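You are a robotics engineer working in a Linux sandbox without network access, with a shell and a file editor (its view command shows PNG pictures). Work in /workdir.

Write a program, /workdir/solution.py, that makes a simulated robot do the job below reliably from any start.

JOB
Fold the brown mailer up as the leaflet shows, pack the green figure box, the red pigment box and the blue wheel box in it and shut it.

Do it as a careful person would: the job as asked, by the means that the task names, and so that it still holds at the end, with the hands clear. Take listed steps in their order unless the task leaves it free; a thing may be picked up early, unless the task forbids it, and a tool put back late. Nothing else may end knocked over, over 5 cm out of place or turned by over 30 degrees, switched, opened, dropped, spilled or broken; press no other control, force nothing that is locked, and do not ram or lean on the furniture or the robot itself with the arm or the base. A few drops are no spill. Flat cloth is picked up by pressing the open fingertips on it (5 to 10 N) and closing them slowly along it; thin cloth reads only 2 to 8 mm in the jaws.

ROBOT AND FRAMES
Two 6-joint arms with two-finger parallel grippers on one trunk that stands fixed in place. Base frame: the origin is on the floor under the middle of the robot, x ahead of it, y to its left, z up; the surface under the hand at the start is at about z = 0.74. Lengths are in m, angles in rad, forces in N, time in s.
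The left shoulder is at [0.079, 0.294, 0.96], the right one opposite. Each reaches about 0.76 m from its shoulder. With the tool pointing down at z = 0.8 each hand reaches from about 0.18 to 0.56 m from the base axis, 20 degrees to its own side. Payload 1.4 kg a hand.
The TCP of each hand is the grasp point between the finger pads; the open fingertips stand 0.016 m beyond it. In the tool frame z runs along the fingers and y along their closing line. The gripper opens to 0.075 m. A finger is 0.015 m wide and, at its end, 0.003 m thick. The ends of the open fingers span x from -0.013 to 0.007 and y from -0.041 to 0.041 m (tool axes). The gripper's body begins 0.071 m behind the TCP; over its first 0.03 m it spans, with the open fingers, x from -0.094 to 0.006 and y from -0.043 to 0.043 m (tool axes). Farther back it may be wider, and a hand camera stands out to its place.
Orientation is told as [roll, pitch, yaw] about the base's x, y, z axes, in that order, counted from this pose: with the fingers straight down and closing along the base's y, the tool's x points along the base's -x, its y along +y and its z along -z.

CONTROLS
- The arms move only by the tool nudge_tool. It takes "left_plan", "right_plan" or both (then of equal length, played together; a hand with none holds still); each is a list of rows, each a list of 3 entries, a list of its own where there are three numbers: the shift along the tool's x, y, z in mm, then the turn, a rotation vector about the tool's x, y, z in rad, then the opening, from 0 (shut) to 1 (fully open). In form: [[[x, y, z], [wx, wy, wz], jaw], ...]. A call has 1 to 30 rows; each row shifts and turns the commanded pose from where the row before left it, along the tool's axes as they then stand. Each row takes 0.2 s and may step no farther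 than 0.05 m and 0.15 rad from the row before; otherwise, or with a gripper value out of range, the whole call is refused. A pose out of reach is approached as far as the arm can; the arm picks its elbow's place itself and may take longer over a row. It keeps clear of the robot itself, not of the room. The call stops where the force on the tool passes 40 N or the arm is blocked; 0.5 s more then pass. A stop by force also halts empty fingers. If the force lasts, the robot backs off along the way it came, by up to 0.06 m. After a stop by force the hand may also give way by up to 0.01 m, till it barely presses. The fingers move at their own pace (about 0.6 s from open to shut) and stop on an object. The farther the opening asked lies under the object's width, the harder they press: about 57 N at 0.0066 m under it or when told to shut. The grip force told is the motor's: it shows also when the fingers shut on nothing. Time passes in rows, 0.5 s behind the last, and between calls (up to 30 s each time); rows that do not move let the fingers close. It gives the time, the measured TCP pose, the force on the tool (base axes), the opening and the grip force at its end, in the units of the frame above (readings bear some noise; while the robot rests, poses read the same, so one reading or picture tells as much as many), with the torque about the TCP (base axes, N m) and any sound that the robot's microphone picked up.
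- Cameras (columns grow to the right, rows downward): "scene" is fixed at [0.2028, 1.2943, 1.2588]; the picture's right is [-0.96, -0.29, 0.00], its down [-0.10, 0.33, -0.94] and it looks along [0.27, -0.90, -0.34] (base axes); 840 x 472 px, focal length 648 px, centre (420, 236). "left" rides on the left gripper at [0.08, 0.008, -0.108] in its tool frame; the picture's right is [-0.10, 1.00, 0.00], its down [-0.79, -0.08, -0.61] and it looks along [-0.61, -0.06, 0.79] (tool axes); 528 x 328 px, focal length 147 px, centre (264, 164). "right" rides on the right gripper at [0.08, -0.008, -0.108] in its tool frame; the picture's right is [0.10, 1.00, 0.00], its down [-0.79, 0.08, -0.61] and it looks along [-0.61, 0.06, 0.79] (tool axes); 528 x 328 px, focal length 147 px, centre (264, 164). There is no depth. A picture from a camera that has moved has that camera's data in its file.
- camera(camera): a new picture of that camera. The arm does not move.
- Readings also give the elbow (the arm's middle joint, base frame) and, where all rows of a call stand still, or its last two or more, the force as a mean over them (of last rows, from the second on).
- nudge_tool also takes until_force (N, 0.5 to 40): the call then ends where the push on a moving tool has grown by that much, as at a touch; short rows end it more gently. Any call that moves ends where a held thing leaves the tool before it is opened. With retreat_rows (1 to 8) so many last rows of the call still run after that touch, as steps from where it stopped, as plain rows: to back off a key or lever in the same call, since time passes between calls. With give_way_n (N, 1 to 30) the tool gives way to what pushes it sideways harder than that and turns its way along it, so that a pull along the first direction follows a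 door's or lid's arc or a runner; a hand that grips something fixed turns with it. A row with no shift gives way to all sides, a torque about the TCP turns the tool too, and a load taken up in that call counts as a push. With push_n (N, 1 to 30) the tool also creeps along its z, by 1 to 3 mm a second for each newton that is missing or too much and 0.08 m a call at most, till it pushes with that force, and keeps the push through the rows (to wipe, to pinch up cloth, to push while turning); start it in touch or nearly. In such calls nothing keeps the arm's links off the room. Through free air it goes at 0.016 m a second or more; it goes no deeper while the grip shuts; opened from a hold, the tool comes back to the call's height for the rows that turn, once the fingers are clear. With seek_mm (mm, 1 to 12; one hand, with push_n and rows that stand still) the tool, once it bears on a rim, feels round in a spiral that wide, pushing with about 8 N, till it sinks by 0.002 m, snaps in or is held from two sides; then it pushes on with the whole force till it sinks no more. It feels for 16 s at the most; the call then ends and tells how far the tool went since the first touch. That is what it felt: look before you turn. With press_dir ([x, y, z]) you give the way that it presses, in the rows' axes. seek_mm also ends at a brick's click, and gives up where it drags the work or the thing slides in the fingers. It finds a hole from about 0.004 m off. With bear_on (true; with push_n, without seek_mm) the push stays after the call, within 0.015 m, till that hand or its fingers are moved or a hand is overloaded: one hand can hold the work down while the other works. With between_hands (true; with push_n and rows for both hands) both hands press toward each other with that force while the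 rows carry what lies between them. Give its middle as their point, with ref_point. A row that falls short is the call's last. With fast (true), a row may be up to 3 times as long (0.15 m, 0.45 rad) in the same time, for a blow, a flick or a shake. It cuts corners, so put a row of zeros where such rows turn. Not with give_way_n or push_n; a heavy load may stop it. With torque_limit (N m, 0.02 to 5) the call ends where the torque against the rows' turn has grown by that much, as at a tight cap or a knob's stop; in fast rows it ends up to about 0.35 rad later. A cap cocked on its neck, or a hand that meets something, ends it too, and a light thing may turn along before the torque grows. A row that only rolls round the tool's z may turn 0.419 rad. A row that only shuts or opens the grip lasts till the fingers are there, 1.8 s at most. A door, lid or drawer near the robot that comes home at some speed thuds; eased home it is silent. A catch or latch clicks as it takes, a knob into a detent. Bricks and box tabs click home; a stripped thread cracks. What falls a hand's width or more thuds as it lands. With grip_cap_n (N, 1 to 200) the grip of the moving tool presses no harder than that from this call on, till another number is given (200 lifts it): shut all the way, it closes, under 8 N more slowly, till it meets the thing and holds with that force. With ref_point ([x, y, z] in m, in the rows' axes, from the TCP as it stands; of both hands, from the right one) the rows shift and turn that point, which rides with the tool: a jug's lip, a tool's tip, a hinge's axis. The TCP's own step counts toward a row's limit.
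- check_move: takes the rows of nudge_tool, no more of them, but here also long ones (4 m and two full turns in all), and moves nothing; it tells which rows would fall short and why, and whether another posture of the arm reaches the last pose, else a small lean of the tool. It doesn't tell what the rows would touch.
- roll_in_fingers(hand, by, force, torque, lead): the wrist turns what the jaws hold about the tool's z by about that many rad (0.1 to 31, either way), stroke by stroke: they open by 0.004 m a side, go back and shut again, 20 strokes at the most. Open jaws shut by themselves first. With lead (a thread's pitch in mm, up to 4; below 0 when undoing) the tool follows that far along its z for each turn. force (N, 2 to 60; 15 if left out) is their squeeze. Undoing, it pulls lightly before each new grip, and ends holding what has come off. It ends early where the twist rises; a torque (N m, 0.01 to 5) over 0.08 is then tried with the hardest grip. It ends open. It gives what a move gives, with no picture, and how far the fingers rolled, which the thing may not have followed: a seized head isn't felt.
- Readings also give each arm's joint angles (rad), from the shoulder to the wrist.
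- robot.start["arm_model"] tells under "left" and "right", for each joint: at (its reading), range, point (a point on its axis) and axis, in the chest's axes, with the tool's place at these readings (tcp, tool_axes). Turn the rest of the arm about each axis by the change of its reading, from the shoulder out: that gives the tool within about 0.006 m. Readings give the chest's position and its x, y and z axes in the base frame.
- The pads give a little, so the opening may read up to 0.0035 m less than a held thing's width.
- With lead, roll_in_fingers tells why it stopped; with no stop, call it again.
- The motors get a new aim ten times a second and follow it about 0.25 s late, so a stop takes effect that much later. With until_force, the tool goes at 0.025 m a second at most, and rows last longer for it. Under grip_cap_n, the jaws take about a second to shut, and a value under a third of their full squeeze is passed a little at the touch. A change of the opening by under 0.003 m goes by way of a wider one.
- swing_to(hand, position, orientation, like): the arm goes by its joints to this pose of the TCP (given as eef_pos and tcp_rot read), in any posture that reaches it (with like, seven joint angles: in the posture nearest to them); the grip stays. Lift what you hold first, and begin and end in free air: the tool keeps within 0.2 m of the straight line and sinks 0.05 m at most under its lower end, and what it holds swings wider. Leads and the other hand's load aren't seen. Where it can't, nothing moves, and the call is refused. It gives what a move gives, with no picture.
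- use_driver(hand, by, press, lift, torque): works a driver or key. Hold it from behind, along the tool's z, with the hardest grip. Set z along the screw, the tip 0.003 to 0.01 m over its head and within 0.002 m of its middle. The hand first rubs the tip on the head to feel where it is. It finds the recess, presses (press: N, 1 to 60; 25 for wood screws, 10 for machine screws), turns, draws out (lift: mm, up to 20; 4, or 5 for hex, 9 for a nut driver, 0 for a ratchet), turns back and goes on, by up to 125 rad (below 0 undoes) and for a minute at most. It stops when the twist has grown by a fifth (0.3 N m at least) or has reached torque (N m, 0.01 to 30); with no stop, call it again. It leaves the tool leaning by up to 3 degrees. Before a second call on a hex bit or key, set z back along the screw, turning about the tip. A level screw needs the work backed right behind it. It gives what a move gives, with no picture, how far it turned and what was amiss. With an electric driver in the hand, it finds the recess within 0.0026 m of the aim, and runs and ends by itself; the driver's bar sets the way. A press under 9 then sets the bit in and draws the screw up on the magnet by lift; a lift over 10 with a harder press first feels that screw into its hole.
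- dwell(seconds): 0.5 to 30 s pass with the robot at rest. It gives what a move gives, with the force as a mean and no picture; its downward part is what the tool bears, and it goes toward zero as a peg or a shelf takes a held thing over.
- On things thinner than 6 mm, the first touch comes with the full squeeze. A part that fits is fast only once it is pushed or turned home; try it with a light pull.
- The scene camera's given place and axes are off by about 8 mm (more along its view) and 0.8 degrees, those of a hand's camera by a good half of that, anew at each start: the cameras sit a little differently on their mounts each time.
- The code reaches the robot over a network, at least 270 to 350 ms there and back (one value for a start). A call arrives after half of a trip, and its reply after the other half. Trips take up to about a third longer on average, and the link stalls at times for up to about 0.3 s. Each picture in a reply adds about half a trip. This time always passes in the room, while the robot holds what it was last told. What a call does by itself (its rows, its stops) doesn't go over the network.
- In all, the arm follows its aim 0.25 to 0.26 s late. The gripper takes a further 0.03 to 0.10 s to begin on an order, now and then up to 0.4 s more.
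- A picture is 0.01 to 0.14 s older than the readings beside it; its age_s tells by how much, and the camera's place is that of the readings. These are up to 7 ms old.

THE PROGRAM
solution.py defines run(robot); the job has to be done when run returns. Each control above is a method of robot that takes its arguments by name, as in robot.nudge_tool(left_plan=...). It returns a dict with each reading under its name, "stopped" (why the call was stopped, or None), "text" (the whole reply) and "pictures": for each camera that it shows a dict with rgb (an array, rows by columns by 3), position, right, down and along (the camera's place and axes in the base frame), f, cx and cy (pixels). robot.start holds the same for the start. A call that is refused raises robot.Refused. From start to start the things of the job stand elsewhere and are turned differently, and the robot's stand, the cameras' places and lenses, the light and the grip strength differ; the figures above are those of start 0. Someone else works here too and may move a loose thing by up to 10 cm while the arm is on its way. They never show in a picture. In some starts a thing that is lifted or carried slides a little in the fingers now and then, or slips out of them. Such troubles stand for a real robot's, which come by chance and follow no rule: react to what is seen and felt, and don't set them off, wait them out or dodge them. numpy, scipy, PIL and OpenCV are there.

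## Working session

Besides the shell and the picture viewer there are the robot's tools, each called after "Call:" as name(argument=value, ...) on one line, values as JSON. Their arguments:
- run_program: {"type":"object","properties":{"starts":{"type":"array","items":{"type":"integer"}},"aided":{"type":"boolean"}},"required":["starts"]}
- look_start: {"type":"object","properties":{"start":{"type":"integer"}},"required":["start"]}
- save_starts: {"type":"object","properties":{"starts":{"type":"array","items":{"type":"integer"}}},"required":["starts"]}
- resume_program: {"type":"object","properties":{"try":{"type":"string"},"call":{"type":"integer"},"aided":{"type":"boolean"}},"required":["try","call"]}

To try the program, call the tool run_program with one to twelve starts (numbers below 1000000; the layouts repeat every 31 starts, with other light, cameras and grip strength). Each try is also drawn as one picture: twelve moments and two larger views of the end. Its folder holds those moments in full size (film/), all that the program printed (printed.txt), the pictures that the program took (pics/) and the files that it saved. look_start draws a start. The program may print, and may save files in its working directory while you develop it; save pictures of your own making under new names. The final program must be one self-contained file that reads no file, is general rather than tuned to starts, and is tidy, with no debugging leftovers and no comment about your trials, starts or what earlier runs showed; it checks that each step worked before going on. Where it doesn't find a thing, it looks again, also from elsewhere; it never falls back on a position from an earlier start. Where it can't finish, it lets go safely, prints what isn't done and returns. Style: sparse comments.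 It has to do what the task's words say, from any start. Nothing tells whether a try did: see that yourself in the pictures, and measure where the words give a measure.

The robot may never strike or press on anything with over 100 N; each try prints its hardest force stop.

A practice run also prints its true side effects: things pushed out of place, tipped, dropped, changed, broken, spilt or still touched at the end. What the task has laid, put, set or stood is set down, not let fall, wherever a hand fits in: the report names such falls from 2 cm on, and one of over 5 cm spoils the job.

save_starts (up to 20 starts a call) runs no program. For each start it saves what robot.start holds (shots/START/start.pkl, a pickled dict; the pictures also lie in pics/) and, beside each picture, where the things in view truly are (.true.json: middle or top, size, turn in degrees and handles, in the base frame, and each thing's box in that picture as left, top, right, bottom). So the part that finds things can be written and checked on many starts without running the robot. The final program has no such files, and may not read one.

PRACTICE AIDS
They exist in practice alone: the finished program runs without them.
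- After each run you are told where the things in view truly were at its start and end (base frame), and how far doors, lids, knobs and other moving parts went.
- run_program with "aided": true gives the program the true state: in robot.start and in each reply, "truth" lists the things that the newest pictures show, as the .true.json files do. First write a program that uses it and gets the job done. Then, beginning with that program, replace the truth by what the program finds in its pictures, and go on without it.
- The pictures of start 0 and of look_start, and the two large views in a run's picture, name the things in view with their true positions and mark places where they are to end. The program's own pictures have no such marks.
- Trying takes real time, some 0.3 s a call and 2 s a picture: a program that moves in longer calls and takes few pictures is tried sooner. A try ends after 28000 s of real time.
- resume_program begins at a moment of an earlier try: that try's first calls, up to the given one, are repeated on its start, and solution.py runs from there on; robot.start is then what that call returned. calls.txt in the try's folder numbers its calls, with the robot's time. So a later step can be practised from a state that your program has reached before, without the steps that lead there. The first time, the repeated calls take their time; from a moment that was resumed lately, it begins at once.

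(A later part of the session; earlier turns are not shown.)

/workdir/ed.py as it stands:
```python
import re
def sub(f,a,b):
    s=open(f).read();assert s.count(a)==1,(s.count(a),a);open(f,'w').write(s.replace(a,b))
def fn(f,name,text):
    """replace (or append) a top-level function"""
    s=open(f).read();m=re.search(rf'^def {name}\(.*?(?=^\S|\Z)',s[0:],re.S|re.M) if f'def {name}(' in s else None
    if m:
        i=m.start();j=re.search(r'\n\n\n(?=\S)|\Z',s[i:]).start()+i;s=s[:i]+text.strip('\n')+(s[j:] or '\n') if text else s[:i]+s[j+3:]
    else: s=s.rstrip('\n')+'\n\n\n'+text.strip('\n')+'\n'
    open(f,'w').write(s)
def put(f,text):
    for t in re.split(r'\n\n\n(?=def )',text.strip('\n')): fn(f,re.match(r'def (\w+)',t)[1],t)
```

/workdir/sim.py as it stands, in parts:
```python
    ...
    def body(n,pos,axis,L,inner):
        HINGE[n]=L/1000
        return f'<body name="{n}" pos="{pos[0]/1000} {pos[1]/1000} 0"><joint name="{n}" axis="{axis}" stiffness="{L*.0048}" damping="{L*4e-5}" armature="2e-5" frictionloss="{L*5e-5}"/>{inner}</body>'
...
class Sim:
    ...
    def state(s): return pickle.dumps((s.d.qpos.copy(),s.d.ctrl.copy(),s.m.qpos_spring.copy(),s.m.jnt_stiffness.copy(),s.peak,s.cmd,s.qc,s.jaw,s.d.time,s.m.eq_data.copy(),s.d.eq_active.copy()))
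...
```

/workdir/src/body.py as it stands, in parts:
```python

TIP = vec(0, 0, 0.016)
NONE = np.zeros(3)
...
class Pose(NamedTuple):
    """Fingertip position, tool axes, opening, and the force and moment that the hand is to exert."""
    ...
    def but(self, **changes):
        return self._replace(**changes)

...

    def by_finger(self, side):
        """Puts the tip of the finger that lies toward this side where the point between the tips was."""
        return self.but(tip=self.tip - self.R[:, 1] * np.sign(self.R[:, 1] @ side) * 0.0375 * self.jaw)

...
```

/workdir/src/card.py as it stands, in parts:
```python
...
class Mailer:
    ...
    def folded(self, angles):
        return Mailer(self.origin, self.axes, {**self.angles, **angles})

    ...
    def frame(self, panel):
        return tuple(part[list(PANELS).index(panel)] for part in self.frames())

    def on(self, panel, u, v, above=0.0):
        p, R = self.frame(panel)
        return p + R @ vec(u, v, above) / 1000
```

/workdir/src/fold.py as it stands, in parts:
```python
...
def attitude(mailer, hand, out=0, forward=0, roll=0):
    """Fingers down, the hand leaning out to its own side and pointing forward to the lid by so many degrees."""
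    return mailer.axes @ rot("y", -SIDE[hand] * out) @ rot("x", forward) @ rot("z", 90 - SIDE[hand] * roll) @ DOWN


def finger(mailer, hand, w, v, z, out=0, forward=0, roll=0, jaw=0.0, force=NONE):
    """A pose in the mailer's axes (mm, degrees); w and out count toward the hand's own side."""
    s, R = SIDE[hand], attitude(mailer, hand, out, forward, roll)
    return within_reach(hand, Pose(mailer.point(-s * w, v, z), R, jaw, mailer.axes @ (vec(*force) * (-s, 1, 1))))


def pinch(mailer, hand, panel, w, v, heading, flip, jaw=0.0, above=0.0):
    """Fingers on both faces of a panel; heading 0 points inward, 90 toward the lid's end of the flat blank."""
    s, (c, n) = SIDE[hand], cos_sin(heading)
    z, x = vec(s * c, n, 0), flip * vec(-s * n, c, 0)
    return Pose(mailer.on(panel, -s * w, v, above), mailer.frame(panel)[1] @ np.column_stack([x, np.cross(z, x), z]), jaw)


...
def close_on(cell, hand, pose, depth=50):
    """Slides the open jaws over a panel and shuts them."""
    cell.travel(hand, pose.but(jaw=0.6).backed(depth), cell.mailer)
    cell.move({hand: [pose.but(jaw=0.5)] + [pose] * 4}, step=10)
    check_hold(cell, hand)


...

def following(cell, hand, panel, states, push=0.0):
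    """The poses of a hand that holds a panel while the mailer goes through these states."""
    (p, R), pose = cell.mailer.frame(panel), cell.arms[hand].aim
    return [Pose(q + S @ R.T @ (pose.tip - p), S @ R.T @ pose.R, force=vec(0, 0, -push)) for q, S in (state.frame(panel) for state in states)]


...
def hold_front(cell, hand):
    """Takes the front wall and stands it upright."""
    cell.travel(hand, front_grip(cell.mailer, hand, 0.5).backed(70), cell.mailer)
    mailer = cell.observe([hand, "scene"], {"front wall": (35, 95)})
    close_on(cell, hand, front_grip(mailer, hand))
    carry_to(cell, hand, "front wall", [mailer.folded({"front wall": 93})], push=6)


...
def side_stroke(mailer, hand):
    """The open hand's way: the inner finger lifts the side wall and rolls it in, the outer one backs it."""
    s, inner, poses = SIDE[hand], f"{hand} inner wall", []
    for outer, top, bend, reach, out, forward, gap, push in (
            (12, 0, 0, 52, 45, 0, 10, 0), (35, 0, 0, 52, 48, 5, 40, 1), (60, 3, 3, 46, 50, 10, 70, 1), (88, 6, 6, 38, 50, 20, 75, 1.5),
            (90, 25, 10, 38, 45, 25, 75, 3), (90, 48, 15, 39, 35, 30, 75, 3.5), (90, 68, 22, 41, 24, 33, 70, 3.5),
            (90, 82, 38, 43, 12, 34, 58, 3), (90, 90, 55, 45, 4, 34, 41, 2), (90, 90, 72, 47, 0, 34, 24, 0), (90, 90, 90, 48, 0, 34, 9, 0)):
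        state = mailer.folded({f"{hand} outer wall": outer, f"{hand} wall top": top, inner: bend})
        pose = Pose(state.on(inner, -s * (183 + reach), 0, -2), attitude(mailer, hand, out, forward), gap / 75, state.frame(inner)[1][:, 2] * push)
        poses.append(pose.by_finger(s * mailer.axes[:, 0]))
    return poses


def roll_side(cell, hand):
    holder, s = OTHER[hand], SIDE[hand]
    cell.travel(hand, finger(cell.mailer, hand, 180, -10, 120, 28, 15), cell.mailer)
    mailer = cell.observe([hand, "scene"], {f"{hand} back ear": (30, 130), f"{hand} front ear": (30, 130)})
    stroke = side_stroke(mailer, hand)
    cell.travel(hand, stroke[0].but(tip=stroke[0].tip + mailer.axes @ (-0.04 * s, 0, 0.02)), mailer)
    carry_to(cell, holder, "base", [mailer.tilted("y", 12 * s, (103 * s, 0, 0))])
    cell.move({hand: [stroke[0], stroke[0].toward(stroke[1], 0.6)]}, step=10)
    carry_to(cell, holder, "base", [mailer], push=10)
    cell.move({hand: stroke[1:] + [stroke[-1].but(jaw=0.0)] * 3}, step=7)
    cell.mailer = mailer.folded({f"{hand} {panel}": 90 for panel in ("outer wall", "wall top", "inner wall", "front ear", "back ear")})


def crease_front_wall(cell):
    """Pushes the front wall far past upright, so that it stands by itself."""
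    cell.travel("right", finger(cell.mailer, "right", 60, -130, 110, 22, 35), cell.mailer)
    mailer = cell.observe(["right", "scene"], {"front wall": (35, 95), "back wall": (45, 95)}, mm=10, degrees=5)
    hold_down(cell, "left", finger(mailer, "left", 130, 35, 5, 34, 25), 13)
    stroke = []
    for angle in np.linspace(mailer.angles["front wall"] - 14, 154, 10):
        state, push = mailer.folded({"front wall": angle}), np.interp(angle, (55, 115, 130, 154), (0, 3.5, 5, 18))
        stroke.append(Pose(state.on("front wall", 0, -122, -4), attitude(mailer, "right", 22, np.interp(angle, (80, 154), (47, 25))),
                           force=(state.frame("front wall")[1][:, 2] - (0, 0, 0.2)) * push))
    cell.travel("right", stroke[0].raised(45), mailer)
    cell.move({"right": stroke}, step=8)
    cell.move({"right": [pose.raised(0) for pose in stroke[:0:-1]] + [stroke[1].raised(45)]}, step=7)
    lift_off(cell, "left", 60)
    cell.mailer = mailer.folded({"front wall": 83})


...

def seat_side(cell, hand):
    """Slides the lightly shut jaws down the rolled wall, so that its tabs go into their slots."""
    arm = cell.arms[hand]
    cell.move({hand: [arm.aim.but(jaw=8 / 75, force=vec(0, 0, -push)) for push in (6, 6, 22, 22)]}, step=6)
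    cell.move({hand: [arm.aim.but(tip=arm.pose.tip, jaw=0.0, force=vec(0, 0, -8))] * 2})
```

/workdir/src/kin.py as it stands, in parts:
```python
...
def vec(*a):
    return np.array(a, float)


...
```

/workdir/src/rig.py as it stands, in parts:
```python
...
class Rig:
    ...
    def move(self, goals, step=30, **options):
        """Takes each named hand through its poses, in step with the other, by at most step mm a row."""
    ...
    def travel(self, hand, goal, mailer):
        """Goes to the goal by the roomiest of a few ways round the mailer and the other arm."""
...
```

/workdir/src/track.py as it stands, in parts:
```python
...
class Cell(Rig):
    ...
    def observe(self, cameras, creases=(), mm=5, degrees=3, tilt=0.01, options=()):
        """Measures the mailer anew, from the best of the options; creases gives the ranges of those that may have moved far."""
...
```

```bash
cd /workdir; python - <<'E'
from ed import *
f='src/fold.py'
sub(f,'''(90, 90, 55, 45, 4, 34, 41, 2), (90, 90, 72, 47, 0, 34, 24, 0), (90, 90, 90, 48, 0, 34, 9, 0)):''',
'''(90, 90, 55, 50, 4, 34, 43, 2), (90, 88, 72, 54, 0, 34, 28, 0), (90, 74, 106, 51, 0, 34, 9, 0)):''')
sub(f,'(90, 82, 38, 43, 12','(90, 82, 38, 45, 12')
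sub(f,'''(0, 3.5, 5, 18))
        stroke.append(Pose(state.on("front wall", 0, -122, -4), attitude(mailer, "right", 22, np.interp(angle, (80, 154), (47, 25))),
                           force=(state.frame("front wall")[1][:, 2] - (0, 0, 0.2)) * push))''','''(0, 3.5, 5, 23))
        stroke.append(Pose(state.on("front wall", 0, -128, -4), attitude(mailer, "right", 22, np.interp(angle, (80, 154), (47, 25))),
                           force=state.frame("front wall")[1][:, 2] * push))''')
sub(f,'stroke[1:] + [stroke[-1].but(jaw=0.0)] * 3}, step=7','stroke[1:] + stroke[-1:]}, step=7')
put(f,'''
def seat_side(cell, hand):
    """With the jaws lightly shut on the rolled wall, presses its tabs into their slots with the palm, then grips it."""
    pose = finger(cell.mailer, hand, 100, 16, 14, 0, 38)
    presses = [pose.but(force=vec(0, 0, -push), moment=np.cross(pose.R @ PALM_EDGE, (0, 0, -push))) for push in (6, 21, 21, 21, 3)]
    cell.move({hand: presses[:-1]}, step=4, grip_cap_n=8)
    cell.move({hand: presses[-1:] * 3}, grip_cap_n=200)
''')
sub('src/body.py','TIP = vec(0, 0, 0.016)','TIP, PALM_EDGE = vec(0, 0, 0.016), vec(0.006, 0, -0.082)')
E
./x 'spy.quiet=1;crease_front_wall(c);mark("c");hold_front(c,"left");fold_ear(c,"right","front");release(c,"left");hold_front(c,"right");fold_ear(c,"left","front");fold_ear(c,"left","back",120);hold_back(c,"left");release(c,"right");fold_ear(c,"right","back");mark("i");spy.quiet=0;roll_side(c,"right");mark("u");seat_side(c,"right")
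if c.clicks<2: release(c,"left");hold_front(c,"left");seat_side(c,"right")
mark("r");spy.quiet=1;release(c,"left");fold_ear(c,"left","back");fold_ear(c,"left","front");mark("s");spy.quiet=0;roll_side(c,"left");seat_side(c,"left");release(c,"left");release(c,"right");rest(c);c.observe(["left","right","scene"])' -r 055:f
```

```text
resume 055_start21 192
```

Call:
resume_program(try="055_start21", call=192, aided=true)

```text
start 21: the program ran to its end; ended at 636 s after 67 calls; force stops 0; side effects: mailer lid is still touched; mailer left back ear is still touched; mailer right inner is still touched; picture: runs/062_start21/film.png
truly, at the start (base frame, m): brown mailer middle [0.433, 0.253, 0.741], turned -86.0 degrees; green figure box middle [0.36, -0.09, 0.748], turned -18.0 degrees; brown mailer inside top [0.437, 0.253, 0.743], turned -86.0 degrees; red pigment box middle [0.724, -0.081, 0.748], turned 67.0 degrees; blue wheel box middle [0.598, -0.004, 0.748], turned -85.0 degrees; brown mailer front wall middle [0.335, 0.246, 0.741], turned to 0.0 degrees (shut 90.0, open 0.0); brown mailer left front ear middle [0.327, 0.373, 0.741], turned to -0.0 degrees (shut 90.0, open 0.0); brown mailer right front ear middle [0.346, 0.118, 0.741], turned to -0.0 degrees (shut 90.0, open 0.0); brown mailer left outer wall middle [0.423, 0.392, 0.741], turned to 0.0 degrees (shut 90.0, open 0.0); brown mailer right outer wall middle [0.443, 0.113, 0.741], turned to 0.0 degrees (shut 90.0, open 0.0); brown mailer left wall top middle [0.42, 0.432, 0.741], turned to 0.0 degrees (shut 90.0, open 0.0); brown mailer back wall middle [0.531, 0.26, 0.741], turned to -0.0 degrees (shut 90.0, open 0.0); brown mailer right wall top middle [0.446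, 0.073, 0.741], turned to 0.0 degrees (shut 90.0, open 0.0); brown mailer right inner wall middle [0.449, 0.034, 0.741], turned to 0.0 degrees (shut 90.0, open 0.0); brown mailer left inner wall middle [0.417, 0.471, 0.741], turned to 0.0 degrees (shut 90.0, open 0.0); brown mailer left back ear middle [0.52, 0.387, 0.741], turned to 0.0 degrees (shut 90.0, open 0.0)
truly, at the end (base frame, m): brown mailer middle [0.467, 0.029, 0.742], turned -83.0 degrees; green figure box middle [0.351, -0.327, 0.748], turned 0.0 degrees; brown mailer inside top [0.471, 0.03, 0.743], turned -83.0 degrees; red pigment box middle [0.57, -0.326, 0.748], turned 0.0 degrees; blue wheel box middle [0.459, -0.326, 0.748], turned -2.0 degrees; brown mailer left back ear middle [0.487, 0.134, 0.776], turned to 86.3 degrees (shut 90.0, open 0.0); brown mailer right inner wall middle [0.476, -0.046, 0.819], turned to 78.4 degrees (shut 90.0, open 0.0); brown mailer left outer wall middle [0.45, 0.168, 0.742], turned to 0.0 degrees (shut 90.0, open 0.0); brown mailer left front ear middle [0.399, 0.121, 0.786], turned to 90.2 degrees (shut 90.0, open 0.0); brown mailer right back ear middle [0.511, -0.067, 0.776], turned to 89.3 degrees (shut 90.0, open 0.0); brown mailer right wall top middle [0.48, -0.082, 0.817], turned to 21.7 degrees (shut 90.0, open 0.0); brown mailer lid middle [0.554, 0.039, 0.868], turned to -29.8 degrees (shut 90.0, open 0.0); brown mailer right lid wing middle [0.566, -0.08, 0.869], turned to 5.0 degrees (shut 90.0, open 0.0); brown mailer back wall middle [0.527, 0.036, 0.778], turned to 91.9 degrees (shut 90.0, open 0.0); brown mailer right outer wall middle [0.48, -0.078, 0.778], turned to 82.5 degrees (shut 90.0, open 0.0); brown mailer left wall top middle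 [0.446, 0.208, 0.742], turned to 0.2 degrees (shut 90.0, open 0.0)
truly, parts that move: brown mailer front wall turns from 90 (shut) to 0 (open) degrees: 0 at the start, 0 to 142.5 on the way, 69.5 at the end; brown mailer left front ear turns from 90 (shut) to 0 (open) degrees: -0 at the start, -10 to 168.5 on the way, 90.2 at the end; brown mailer right front ear turns from 90 (shut) to 0 (open) degrees: -0 at the start, -9.6 to 92.2 on the way, 92.2 at the end; brown mailer left outer wall turns from 90 (shut) to 0 (open) degrees: 0 at the start, 0 to 10.7 on the way, 0 at the end; brown mailer right outer wall turns from 90 (shut) to 0 (open) degrees: 0 at the start, -1.5 to 90.4 on the way, 82.5 at the end; brown mailer left wall top turns from 90 (shut) to 0 (open) degrees: 0 at the start, 0 to 0.3 on the way, 0.2 at the end; brown mailer back wall turns from 90 (shut) to 0 (open) degrees: -0 at the start, -0 to 149.5 on the way, 91.9 at the end; brown mailer right wall top turns from 90 (shut) to 0 (open) degrees: 0 at the start, 0 to 21.9 on the way, 21.7 at the end
```

```bash
cd /workdir && ./lg 120 | grep -v est-true
```

```text
# runs/062_start21
start fw:53 bw:58 lbe:-12 rbe:-12 l:-30 rlw:11 M:449,20,-93,1
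hold_down L-132,37,5 e-2,2,0 F0,0,7 bw:63 lbe:-9
crease_front R-3,9,30 e-3,13,-4 F-4,-6,15 fw:142 lfe:-10 rfe:-10 rbe:-9 M:451,19,-93,0
crease_front R1,-105,96 e1,1,-0 F1,1,1 fw:61 lfe:-2 rfe:-2
== c 205 t492.3
close_on L-56,-81,39 e-1,1,0 F-2,-0,0 g2.1 lbe:-12 rbe:-12
carry_to L-56,-57,44 e-1,2,0 F-1,-2,5 g2.1 fw:93 M:450,17,-92,0
fold_ear R88,-58,83 e4,-5,-2 F-0,1,0 rfe:76 lbe:-9 rbe:-15 M:453,21,-92,0
release L-84,-59,92 e1,-0,-0 F0,1,-1 g33 fw:78 rfe:40
carry_to R53,-58,43 e-2,1,-1 F-0,-1,6 g2.1 fw:93 lbe:-13 M:453,24,-91,1
fold_ear L-84,-53,86 e0,-0,-0 F1,1,0 lfe:132 bw:66 M:451,24,-90,0
fold_ear L-114,-12,91 e1,-1,-1 F-0,1,-0 lfe:122 bw:70 lbe:56
close_on L-122,44,49 e1,-1,-1 F0,-2,2 g2.1 lfe:114
carry_to L-99,20,40 e1,-1,1 F-1,3,4 g2.1 bw:92 lbe:90
release R81,-60,90 e1,-2,-2 F0,0,-0 g34 fw:78 lfe:91
fold_ear R73,4,92 e0,-0,-1 F0,1,1 rbe:95 M:454,27,-88,0
== i 249 t609.8
carry_to L-108,20,40 e-2,-1,-0 F1,2,-1 g2.1 low:11 M:452,27,-89,11
roll_side R231,0,-26 e-1,0,-2 F0,1,-1 g28 row:7 rwt:4 riw:3 M:453,29,-89,11
carry_to L-91,20,39 e-1,-0,1 F0,-4,15 g2.1 fw:70 low:1 row:20 rwt:10 riw:10 M:452,28,-89,0
roll_side R89,40,83 e-10,40,58 F2,-4,13 g8.4 rfe:92 row:90 rwt:22 riw:72 lbe:86 rlw:5 M:466,30,-83,0
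== u 258 t632.4
 TXT stopped in row 13 (right hand): the arm was blocked; the commanded pose is now the measured one
seat_side R49,79,83 e0,0,0 F0,-0,4 row:82 riw:78 rbe:89
TROUBLE stopped in row 13 (right hand): the arm was blocked; the commanded pose is now the measured one ['main:1257', 'seat_side:1161']
== end 259 t636.3
```

```bash
cd /workdir && cp src/fold.py old/fold_overfold.py; python - <<'E'
from ed import *
f='src/fold.py'
fn(f,'crease_front_wall','')
sub('src/body.py','''    def by_finger(''','''    def pressing(self, push, at=NONE):
        """Bears down with the point at (tool axes, from the tip)."""
        return self.but(force=vec(0, 0, -push), moment=np.cross(self.R @ at, (0, 0, -push)))

    def by_finger(''')
sub(f,'[mailer.folded({"front wall": 93})]','[mailer.folded({"front wall": 88})]')
sub(f,'''(103 * s, 0, 0))])''','''(103 * s, 0, 0))], 7, 0.7 * PALM_EDGE)''')
sub(f,'''[mailer], push=10)''','''[mailer], 11, 0.7 * PALM_EDGE)''')
put(f,'''
def carry_to(cell, hand, panel, states, push=0.0, at=NONE):
    """Takes the mailer through these states with the hand that holds this panel."""
    (p, R), pose = cell.mailer.frame(panel), cell.arms[hand].aim
    frames = [state.frame(panel) for state in states]
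    cell.move({hand: [Pose(q + S @ R.T @ (pose.tip - p), S @ R.T @ pose.R).pressing(push, at) for q, S in frames]}, step=14)
    cell.mailer = states[-1]


def hold_back(cell, hand):
    """Draws the back wall upright by its half-folded ear, held so low that the palm comes to bear on the front ear."""
    ear = f"{hand} back ear"
    cell.travel(hand, finger(cell.mailer, hand, 180, -10, 120, 28, 15), cell.mailer)
    mailer = cell.observe([hand, "scene"], {"back wall": (45, 95), ear: (20, 120)})
    close_on(cell, hand, pinch(mailer, hand, ear, 136, 79, -44, -1), 50)
    carry_to(cell, hand, ear, [mailer.folded({"back wall": 84, ear: angle}) for angle in (55, 72, 90)])
    carry_to(cell, hand, ear, [mailer.folded({"back wall": 91, ear: 90, f"{hand} front ear": 105})], 10, 0.7 * PALM_EDGE)


def seat_side(cell, hand):
    """With the jaws lightly shut on the rolled wall, presses its tabs into their slots with the palm, then grips it."""
    pose = finger(cell.mailer, hand, 100, 16, 14, 0, 38)
    cell.move({hand: [pose.pressing(push, PALM_EDGE) for push in (6, 21, 21, 21)]}, step=4, grip_cap_n=8)
    cell.move({hand: [pose.pressing(5, PALM_EDGE)] * 3}, grip_cap_n=200)
''')
fn(f,'following','')
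E
./x 'spy.quiet=1;hold_front(c,"left");fold_ear(c,"right","front");release(c,"left");hold_front(c,"right");fold_ear(c,"left","front");fold_ear(c,"left","back",120);mark("e");hold_back(c,"left");release(c,"right");fold_ear(c,"right","back");mark("i");spy.quiet=0;roll_side(c,"right");mark("u");seat_side(c,"right");assert c.clicks
mark("r");spy.quiet=1;release(c,"left");fold_ear(c,"left","back");mark("s");spy.quiet=0;roll_side(c,"left");seat_side(c,"left");release(c,"left");release(c,"right");rest(c);c.observe(["left","right","scene"])' -r 055:f
```

```text
resume 055_start21 192
```

Call:
resume_program(try="055_start21", call=192, aided=true)

```text
start 21: the program ran to its end; ended at 461 s after 1 calls; force stops 0; side effects: none; picture: runs/063_start21/film.png
truly, at the start (base frame, m): brown mailer middle [0.433, 0.253, 0.741], turned -86.0 degrees; green figure box middle [0.36, -0.09, 0.748], turned -18.0 degrees; brown mailer inside top [0.437, 0.253, 0.743], turned -86.0 degrees; red pigment box middle [0.724, -0.081, 0.748], turned 67.0 degrees; blue wheel box middle [0.598, -0.004, 0.748], turned -85.0 degrees; brown mailer front wall middle [0.335, 0.246, 0.741], turned to 0.0 degrees (shut 90.0, open 0.0); brown mailer left front ear middle [0.327, 0.373, 0.741], turned to -0.0 degrees (shut 90.0, open 0.0); brown mailer right front ear middle [0.346, 0.118, 0.741], turned to -0.0 degrees (shut 90.0, open 0.0); brown mailer left outer wall middle [0.423, 0.392, 0.741], turned to 0.0 degrees (shut 90.0, open 0.0); brown mailer right outer wall middle [0.443, 0.113, 0.741], turned to 0.0 degrees (shut 90.0, open 0.0); brown mailer left wall top middle [0.42, 0.432, 0.741], turned to 0.0 degrees (shut 90.0, open 0.0); brown mailer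 back wall middle [0.531, 0.26, 0.741], turned to -0.0 degrees (shut 90.0, open 0.0); brown mailer right wall top middle [0.446, 0.073, 0.741], turned to 0.0 degrees (shut 90.0, open 0.0); brown mailer right inner wall middle [0.449, 0.034, 0.741], turned to 0.0 degrees (shut 90.0, open 0.0); brown mailer left inner wall middle [0.417, 0.471, 0.741], turned to 0.0 degrees (shut 90.0, open 0.0); brown mailer left back ear middle [0.52, 0.387, 0.741], turned to 0.0 degrees (shut 90.0, open 0.0)
truly, at the end (base frame, m): brown mailer middle [0.449, 0.02, 0.742], turned -93.0 degrees; green figure box middle [0.351, -0.327, 0.748], turned 0.0 degrees; brown mailer inside top [0.453, 0.019, 0.744], turned -93.0 degrees; red pigment box middle [0.57, -0.326, 0.748], turned 0.0 degrees; blue wheel box middle [0.459, -0.326, 0.748], turned -2.0 degrees; brown mailer left front ear middle [0.375, 0.152, 0.769], turned to 0.4 degrees (shut 90.0, open 0.0); brown mailer front wall middle [0.366, 0.025, 0.77], turned to 53.3 degrees (shut 90.0, open 0.0); brown mailer left outer wall middle [0.458, 0.159, 0.743], turned to 0.5 degrees (shut 90.0, open 0.0); brown mailer left wall top middle [0.46, 0.199, 0.743], turned to 0.1 degrees (shut 90.0, open 0.0); brown mailer left inner wall middle [0.463, 0.238, 0.743], turned to -0.0 degrees (shut 90.0, open 0.0); brown mailer right front ear middle [0.359, -0.103, 0.77], turned to 0.1 degrees (shut 90.0, open 0.0); brown mailer left back ear middle [0.541, 0.141, 0.77], turned to -11.5 degrees (shut 90.0, open 0.0); brown mailer back wall middle [0.53, 0.015, 0.775], turned to 57.9 degrees (shut 90.0, open 0.0); brown mailer right inner wall middle [0.436, -0.199, 0.743], turned to -0.0 degrees (shut 90.0, open 0.0); brown mailer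 right wall top middle [0.438, -0.16, 0.743], turned to -0.0 degrees (shut 90.0, open 0.0); brown mailer right outer wall middle [0.441, -0.12, 0.743], turned to 0.1 degrees (shut 90.0, open 0.0)
truly, parts that move: brown mailer front wall turns from 90 (shut) to 0 (open) degrees: 0 at the start, 0 to 53.3 on the way, 53.3 at the end; brown mailer left front ear turns from 90 (shut) to 0 (open) degrees: -0 at the start, -0 to 0.4 on the way, 0.4 at the end; brown mailer right front ear turns from 90 (shut) to 0 (open) degrees: -0 at the start, -0 to 0.1 on the way, 0.1 at the end; brown mailer left outer wall turns from 90 (shut) to 0 (open) degrees: 0 at the start, 0 to 0.5 on the way, 0.5 at the end; brown mailer right outer wall turns from 90 (shut) to 0 (open) degrees: 0 at the start, 0 to 0.1 on the way, 0.1 at the end; brown mailer left wall top turns from 90 (shut) to 0 (open) degrees: 0 at the start, 0 to 0.1 on the way, 0.1 at the end; brown mailer back wall turns from 90 (shut) to 0 (open) degrees: -0 at the start, -0 to 57.9 on the way, 57.9 at the end; brown mailer right wall top turns from 90 (shut) to 0 (open) degrees: 0 at the start, 0 to 0 on the way, -0 at the end
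```

```bash
cd /workdir && ./lg 120 | grep -v est-true
```

```text
# runs/063_start21
start fw:53 bw:58 lbe:-12 rbe:-12 l:-30 rlw:11 M:449,20,-93,1
 TXT left hand out of reach, approached as far as the arm can: row 15 (row 15: the arm would meet the robot's body; short by 0.001 m and 0.052 rad)
TROUBLE an arm fell short ['main:1241', 'hold_front:1074', 'travel:620']
== end 193 t460.6
```

```bash
cd /workdir && ls && cat parts && wc -l src/*.py && cat src/fold.py
```

```text
calls.py
chk.py
design.py
dry
dry.py
ed.py
exp
last.py
law.py
lg
lib.py
mk
mont.py
old
parts
pics
runs
shots
sim.py
solution.py
src
start0
top.py
v
vis.py
x
kin card body see rig track prep fold
   91 src/body.py
   92 src/card.py
   24 src/clear.py
   91 src/dev.py
  107 src/dev0.py
   56 src/dev1.py
   12 src/dev2.py
  209 src/fold.py
   79 src/kin.py
  216 src/prep.py
  138 src/rig.py
  222 src/see.py
   25 src/steps.py
   99 src/track.py
 1461 total


HANDOVER, STATION = vec(0.44, 0.035, -126), vec(0.45, 0.025, -93)


def attitude(mailer, hand, out=0, forward=0, roll=0):
    """Fingers down, the hand leaning out to its own side and pointing forward to the lid by so many degrees."""
    return mailer.axes @ rot("y", -SIDE[hand] * out) @ rot("x", forward) @ rot("z", 90 - SIDE[hand] * roll) @ DOWN


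def finger(mailer, hand, w, v, z, out=0, forward=0, roll=0, jaw=0.0, force=NONE):
    """A pose in the mailer's axes (mm, degrees); w and out count toward the hand's own side."""
    s, R = SIDE[hand], attitude(mailer, hand, out, forward, roll)
    return within_reach(hand, Pose(mailer.point(-s * w, v, z), R, jaw, mailer.axes @ (vec(*force) * (-s, 1, 1))))


def pinch(mailer, hand, panel, w, v, heading, flip, jaw=0.0, above=0.0):
    """Fingers on both faces of a panel; heading 0 points inward, 90 toward the lid's end of the flat blank."""
    s, (c, n) = SIDE[hand], cos_sin(heading)
    z, x = vec(s * c, n, 0), flip * vec(-s * n, c, 0)
    return Pose(mailer.on(panel, -s * w, v, above), mailer.frame(panel)[1] @ np.column_stack([x, np.cross(z, x), z]), jaw)


def hold_down(cell, hand, pose, push=14):
    cell.travel(hand, pose.raised(22), cell.mailer)
    cell.move({hand: [pose, pose.but(force=vec(0, 0, -push / 2))]}, step=6)
    missing = np.clip(push - cell.arms[hand].felt[2], 0, push)
    cell.move({hand: pose.but(force=vec(0, 0, -push / 2 - 0.8 * missing))})


def lift_off(cell, hand, mm=30):
    pose = cell.arms[hand].aim
    cell.move({hand: [pose.raised(0), pose.raised(mm)]}, step=10)


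def raise_wing(cell):
    """Presses a fingertip against the edge of the right lid wing and lifts it by friction, to get a handle."""
    hold_down(cell, "left", finger(cell.mailer, "left", 66, 175, 5, 28, 25), 12)

    def on_arc(radius, angle, lean, inward=0.0, upward=0.0):
        c, s = cos_sin(angle)
        return finger(cell.mailer, "right", 92.5 + radius * c, 207, radius * s, -lean, 12,
                      force=(-inward * c - upward * s, 0, upward * c - inward * s))

    def engage(radius, lean, push):
        return [on_arc(radius, 0, lean), on_arc(radius, 0, lean, 0, -3), on_arc(66, 0, lean, 1.5, -3), on_arc(66, 0, lean, push, -3)]

    cell.travel("right", on_arc(76, 0, 6).raised(30), cell.mailer)
    cell.observe(["right"])
    if cell.mailer.angles["right lid wing"] < 10:
        cell.move({"right": engage(76, 6, 6.5)}, step=4)
        cell.move({"right": [on_arc(66, angle, 6 + 0.6 * angle, 5.5, 1.8) for angle in range(0, 51, 10)]
                   + [on_arc(85, 45, 25), on_arc(90, 15, 0)]}, step=14)
    cell.move({"right": engage(80, -8, 5)}, step=5)
    cell.move({"right": [on_arc(60, angle, -8 + 0.3 * angle, 3 - angle / 25, 1.8) for angle in range(0, 76, 15)]
               + [on_arc(65, 30, 0), on_arc(95, 25, 0)]}, step=12)
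    lift_off(cell, "left")
    cell.mailer = cell.mailer.folded({"right lid wing": 35})
    cell.observe(["right", "scene"], {"right lid wing": (0, 70)})


def wing_grip(mailer, wall, lid, wing, push=0.0, twist=0.0, heading=-35, jaw=0.0):
    """The right hand on the right lid wing with back wall, lid and wing at these angles, pushing the wall forward."""
    state = mailer.folded({"back wall": wall, "lid": lid, "right lid wing": wing})
    pose = pinch(state, "right", "right lid wing", 124, 198, heading, -1, jaw)
    return pose.but(force=state.frame("back wall")[1][:, 2] * push, moment=mailer.axes[:, 0] * twist)


def fold_back_wall(cell):
    """Takes the lid by its wing and bends the back wall far past upright, so that it springs back to upright."""
    mailer, wing = cell.mailer, cell.mailer.angles["right lid wing"]
    hold_down(cell, "left", finger(mailer, "left", -45, -38, 5, 20, 28, 70), 13)
    near = wing_grip(mailer, 0, 0, wing, heading=0, jaw=0.45)
    cell.travel("right", near.backed(55), mailer)
    cell.move({"right": [near.backed(12), wing_grip(mailer, 0, 0, 50, heading=-20, jaw=0.25), wing_grip(mailer, 3, 0, 56, jaw=0.15)]
               + [wing_grip(mailer, 3, 0, 56)] * 3}, step=8)
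    check_hold(cell, "right")
    cell.move({"right": [wing_grip(mailer, *stage) for stage in (
        (20, 0, 45, 2, 0), (50, 0, 25, 2, -0.1), (90, 0, 0, 2.5, -0.12), (105, -15, -12, 7, -0.65), (120, -30, -15, 7, -0.6),
        (135, -45, -15, 7, -0.55), (150, -60, -15, 7, -0.45), (160, -72, -15, 7, -0.35))]}, step=12)
    cell.move({"right": [wing_grip(mailer, *stage) for stage in ((140, -62, -10, 5, -0.3), (110, -50, 0, 3, -0.2), (86, -40, 12))]}, step=12)
    cell.mailer = mailer.folded({"back wall": 86, "lid": -40, "right lid wing": 12})
    lift_off(cell, "left", 60)


def front_grip(mailer, hand, jaw=0.0, flip=1):
    return pinch(mailer, hand, "front wall", 55, -104, 59 + 3 * flip, flip, jaw)


def close_on(cell, hand, pose, depth=50):
    """Slides the open jaws over a panel and shuts them."""
    cell.travel(hand, pose.but(jaw=0.6).backed(depth), cell.mailer)
    cell.move({hand: [pose.but(jaw=0.5)] + [pose] * 4}, step=10)
    check_hold(cell, hand)


def check_hold(cell, hand):
    if not 0.0008 < cell.arms[hand].gap < 0.005:
        raise Trouble(f"the {hand} hand has no hold of the card")


def release(cell, hand, depth=55):
    pose = cell.arms[hand].aim.raised(0).but(jaw=0.45)
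    exits = [pose.but(R=pose.R @ rot("y", slant)).backed(depth) for slant in (0, 15, -15, 30, -30, 45, -45)]
    cell.move({hand: [pose, pose, max(exits, key=lambda way: min(way.margin(hand), 0.06))]}, step=12)


def carry_to(cell, hand, panel, states, push=0.0, at=NONE):
    """Takes the mailer through these states with the hand that holds this panel."""
    (p, R), pose = cell.mailer.frame(panel), cell.arms[hand].aim
    frames = [state.frame(panel) for state in states]
    cell.move({hand: [Pose(q + S @ R.T @ (pose.tip - p), S @ R.T @ pose.R).pressing(push, at) for q, S in frames]}, step=14)
    cell.mailer = states[-1]


def fold_front_wall(cell):
    """The right hand, still on the wing, tips the blank back so that the left can take the front wall and bend it up."""
    def tipped(place, tilt, front):
        return Mailer.at(*place, cell.mailer.angles).folded({"front wall": front}).tilted("x", -tilt, (0, 61.5, 0))

    rest(cell, ["left"])
    options = [tipped(HANDOVER, tilt, 0).folded({"back wall": 36 + tilt, "lid": -32, "left back ear": -8, "right back ear": -8}) for tilt in (25, 17, 9)]
    carry_to(cell, "right", "right lid wing", options[:1])
    cell.travel("left", front_grip(cell.mailer, "left", 0.5, -1).backed(30).raised(115), cell.mailer)
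    cell.observe(["left", "scene"], mm=10, degrees=5, tilt=5, options=options)
    close_on(cell, "left", front_grip(cell.mailer, "left", flip=-1))
    release(cell, "right")
    rest(cell, ["right"])
    carry_to(cell, "left", "front wall", [tipped(HANDOVER, 24, 10), tipped(STATION, 22, 22), tipped(STATION, 0, 58)])
    carry_to(cell, "left", "front wall", [tipped(STATION, 0, wall) for wall in (60, 85, 115, 85, 62)], push=5)
    release(cell, "left")
    cell.mailer = cell.mailer.folded({"back wall": 68, "lid": -32, "front wall": 56})


def hold_front(cell, hand):
    """Takes the front wall and stands it upright."""
    cell.travel(hand, front_grip(cell.mailer, hand, 0.5).backed(70), cell.mailer)
    mailer = cell.observe([hand, "scene"], {"front wall": (35, 95)})
    close_on(cell, hand, front_grip(mailer, hand))
    carry_to(cell, hand, "front wall", [mailer.folded({"front wall": 88})], push=6)


def ear_stroke(mailer, hand, wall, end):
    """The fingertip's way round the end of an ear and on until the ear is bent so far."""
    ear, standing = f"{hand} {wall} ear", mailer.angles[wall + " wall"]
    stages = {"back": ((-10, standing, 92, 58, 0), (45, 87, 98, 48, 28), (90, 88, 110, 42, 32), (135, 88, 110, 10, 35), (167, 85, 108, 12, 40)),
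              "front": ((-10, standing, -101, 38, 25), (90, standing, -101, 30, 28), (167, standing, -101, 22, 20))}[wall]

    def behind(angle, w=144, gap=5):
        upright, v, out, forward = (np.interp(angle, np.transpose(stages)[0], column) for column in np.transpose(stages)[1:])
        state = mailer.folded({ear: angle, wall + " wall": upright})
        push = state.frame(ear)[1][:, 2] * max(angle, 0) / 80 * (gap == 5)
        return within_reach(hand, Pose(state.on(ear, -SIDE[hand] * w, v, -gap), attitude(mailer, hand, out, forward), force=push))

    start = mailer.angles[ear]
    return [behind(start, 180, 20), behind(start, 148, 16)] + [behind(angle) for angle in np.linspace(start, end, 11)]


def fold_ear(cell, hand, wall, end=167):
    ear = f"{hand} {wall} ear"
    cell.travel(hand, finger(cell.mailer, hand, 180, -10, 120, 28, 15), cell.mailer)
    cell.observe([hand, "scene"], {ear: (-50, 120)})
    stroke = ear_stroke(cell.mailer, hand, wall, end)
    cell.travel(hand, stroke[0].raised(25), cell.mailer)
    cell.move({hand: stroke + [stroke[-1].raised(0), stroke[-2].backed(55)]}, step=10)
    cell.mailer = cell.mailer.folded({ear: 0.6 * end - 10})


def side_stroke(mailer, hand):
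    """The open hand's way: the inner finger lifts the side wall and rolls it in, the outer one backs it."""
    s, inner, poses = SIDE[hand], f"{hand} inner wall", []
    for outer, top, bend, reach, out, forward, gap, push in (
            (12, 0, 0, 52, 45, 0, 10, 0), (35, 0, 0, 52, 48, 5, 40, 1), (60, 3, 3, 46, 50, 10, 70, 1), (88, 6, 6, 38, 50, 20, 75, 1.5),
            (90, 25, 10, 38, 45, 25, 75, 3), (90, 48, 15, 39, 35, 30, 75, 3.5), (90, 68, 22, 41, 24, 33, 70, 3.5),
            (90, 82, 38, 45, 12, 34, 58, 3), (90, 90, 55, 50, 4, 34, 43, 2), (90, 88, 72, 54, 0, 34, 28, 0), (90, 74, 106, 51, 0, 34, 9, 0)):
        state = mailer.folded({f"{hand} outer wall": outer, f"{hand} wall top": top, inner: bend})
        pose = Pose(state.on(inner, -s * (183 + reach), 0, -2), attitude(mailer, hand, out, forward), gap / 75, state.frame(inner)[1][:, 2] * push)
        poses.append(pose.by_finger(s * mailer.axes[:, 0]))
    return poses


def roll_side(cell, hand):
    holder, s = OTHER[hand], SIDE[hand]
    cell.travel(hand, finger(cell.mailer, hand, 180, -10, 120, 28, 15), cell.mailer)
    mailer = cell.observe([hand, "scene"], {f"{hand} back ear": (30, 130), f"{hand} front ear": (30, 130)})
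    stroke = side_stroke(mailer, hand)
    cell.travel(hand, stroke[0].but(tip=stroke[0].tip + mailer.axes @ (-0.04 * s, 0, 0.02)), mailer)
    carry_to(cell, holder, "base", [mailer.tilted("y", 12 * s, (103 * s, 0, 0))], 7, 0.7 * PALM_EDGE)
    cell.move({hand: [stroke[0], stroke[0].toward(stroke[1], 0.6)]}, step=10)
    carry_to(cell, holder, "base", [mailer], 11, 0.7 * PALM_EDGE)
    cell.move({hand: stroke[1:] + stroke[-1:]}, step=7)
    cell.mailer = mailer.folded({f"{hand} {panel}": 90 for panel in ("outer wall", "wall top", "inner wall", "front ear", "back ear")})


def hold_back(cell, hand):
    """Draws the back wall upright by its half-folded ear, held so low that the palm comes to bear on the front ear."""
    ear = f"{hand} back ear"
    cell.travel(hand, finger(cell.mailer, hand, 180, -10, 120, 28, 15), cell.mailer)
    mailer = cell.observe([hand, "scene"], {"back wall": (45, 95), ear: (20, 120)})
    close_on(cell, hand, pinch(mailer, hand, ear, 136, 79, -44, -1), 50)
    carry_to(cell, hand, ear, [mailer.folded({"back wall": 84, ear: angle}) for angle in (55, 72, 90)])
    carry_to(cell, hand, ear, [mailer.folded({"back wall": 91, ear: 90, f"{hand} front ear": 105})], 10, 0.7 * PALM_EDGE)


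def seat_side(cell, hand):
    """With the jaws lightly shut on the rolled wall, presses its tabs into their slots with the palm, then grips it."""
    pose = finger(cell.mailer, hand, 100, 16, 14, 0, 38)
    cell.move({hand: [pose.pressing(push, PALM_EDGE) for push in (6, 21, 21, 21)]}, step=4, grip_cap_n=8)
    cell.move({hand: [pose.pressing(5, PALM_EDGE)] * 3}, grip_cap_n=200)
```

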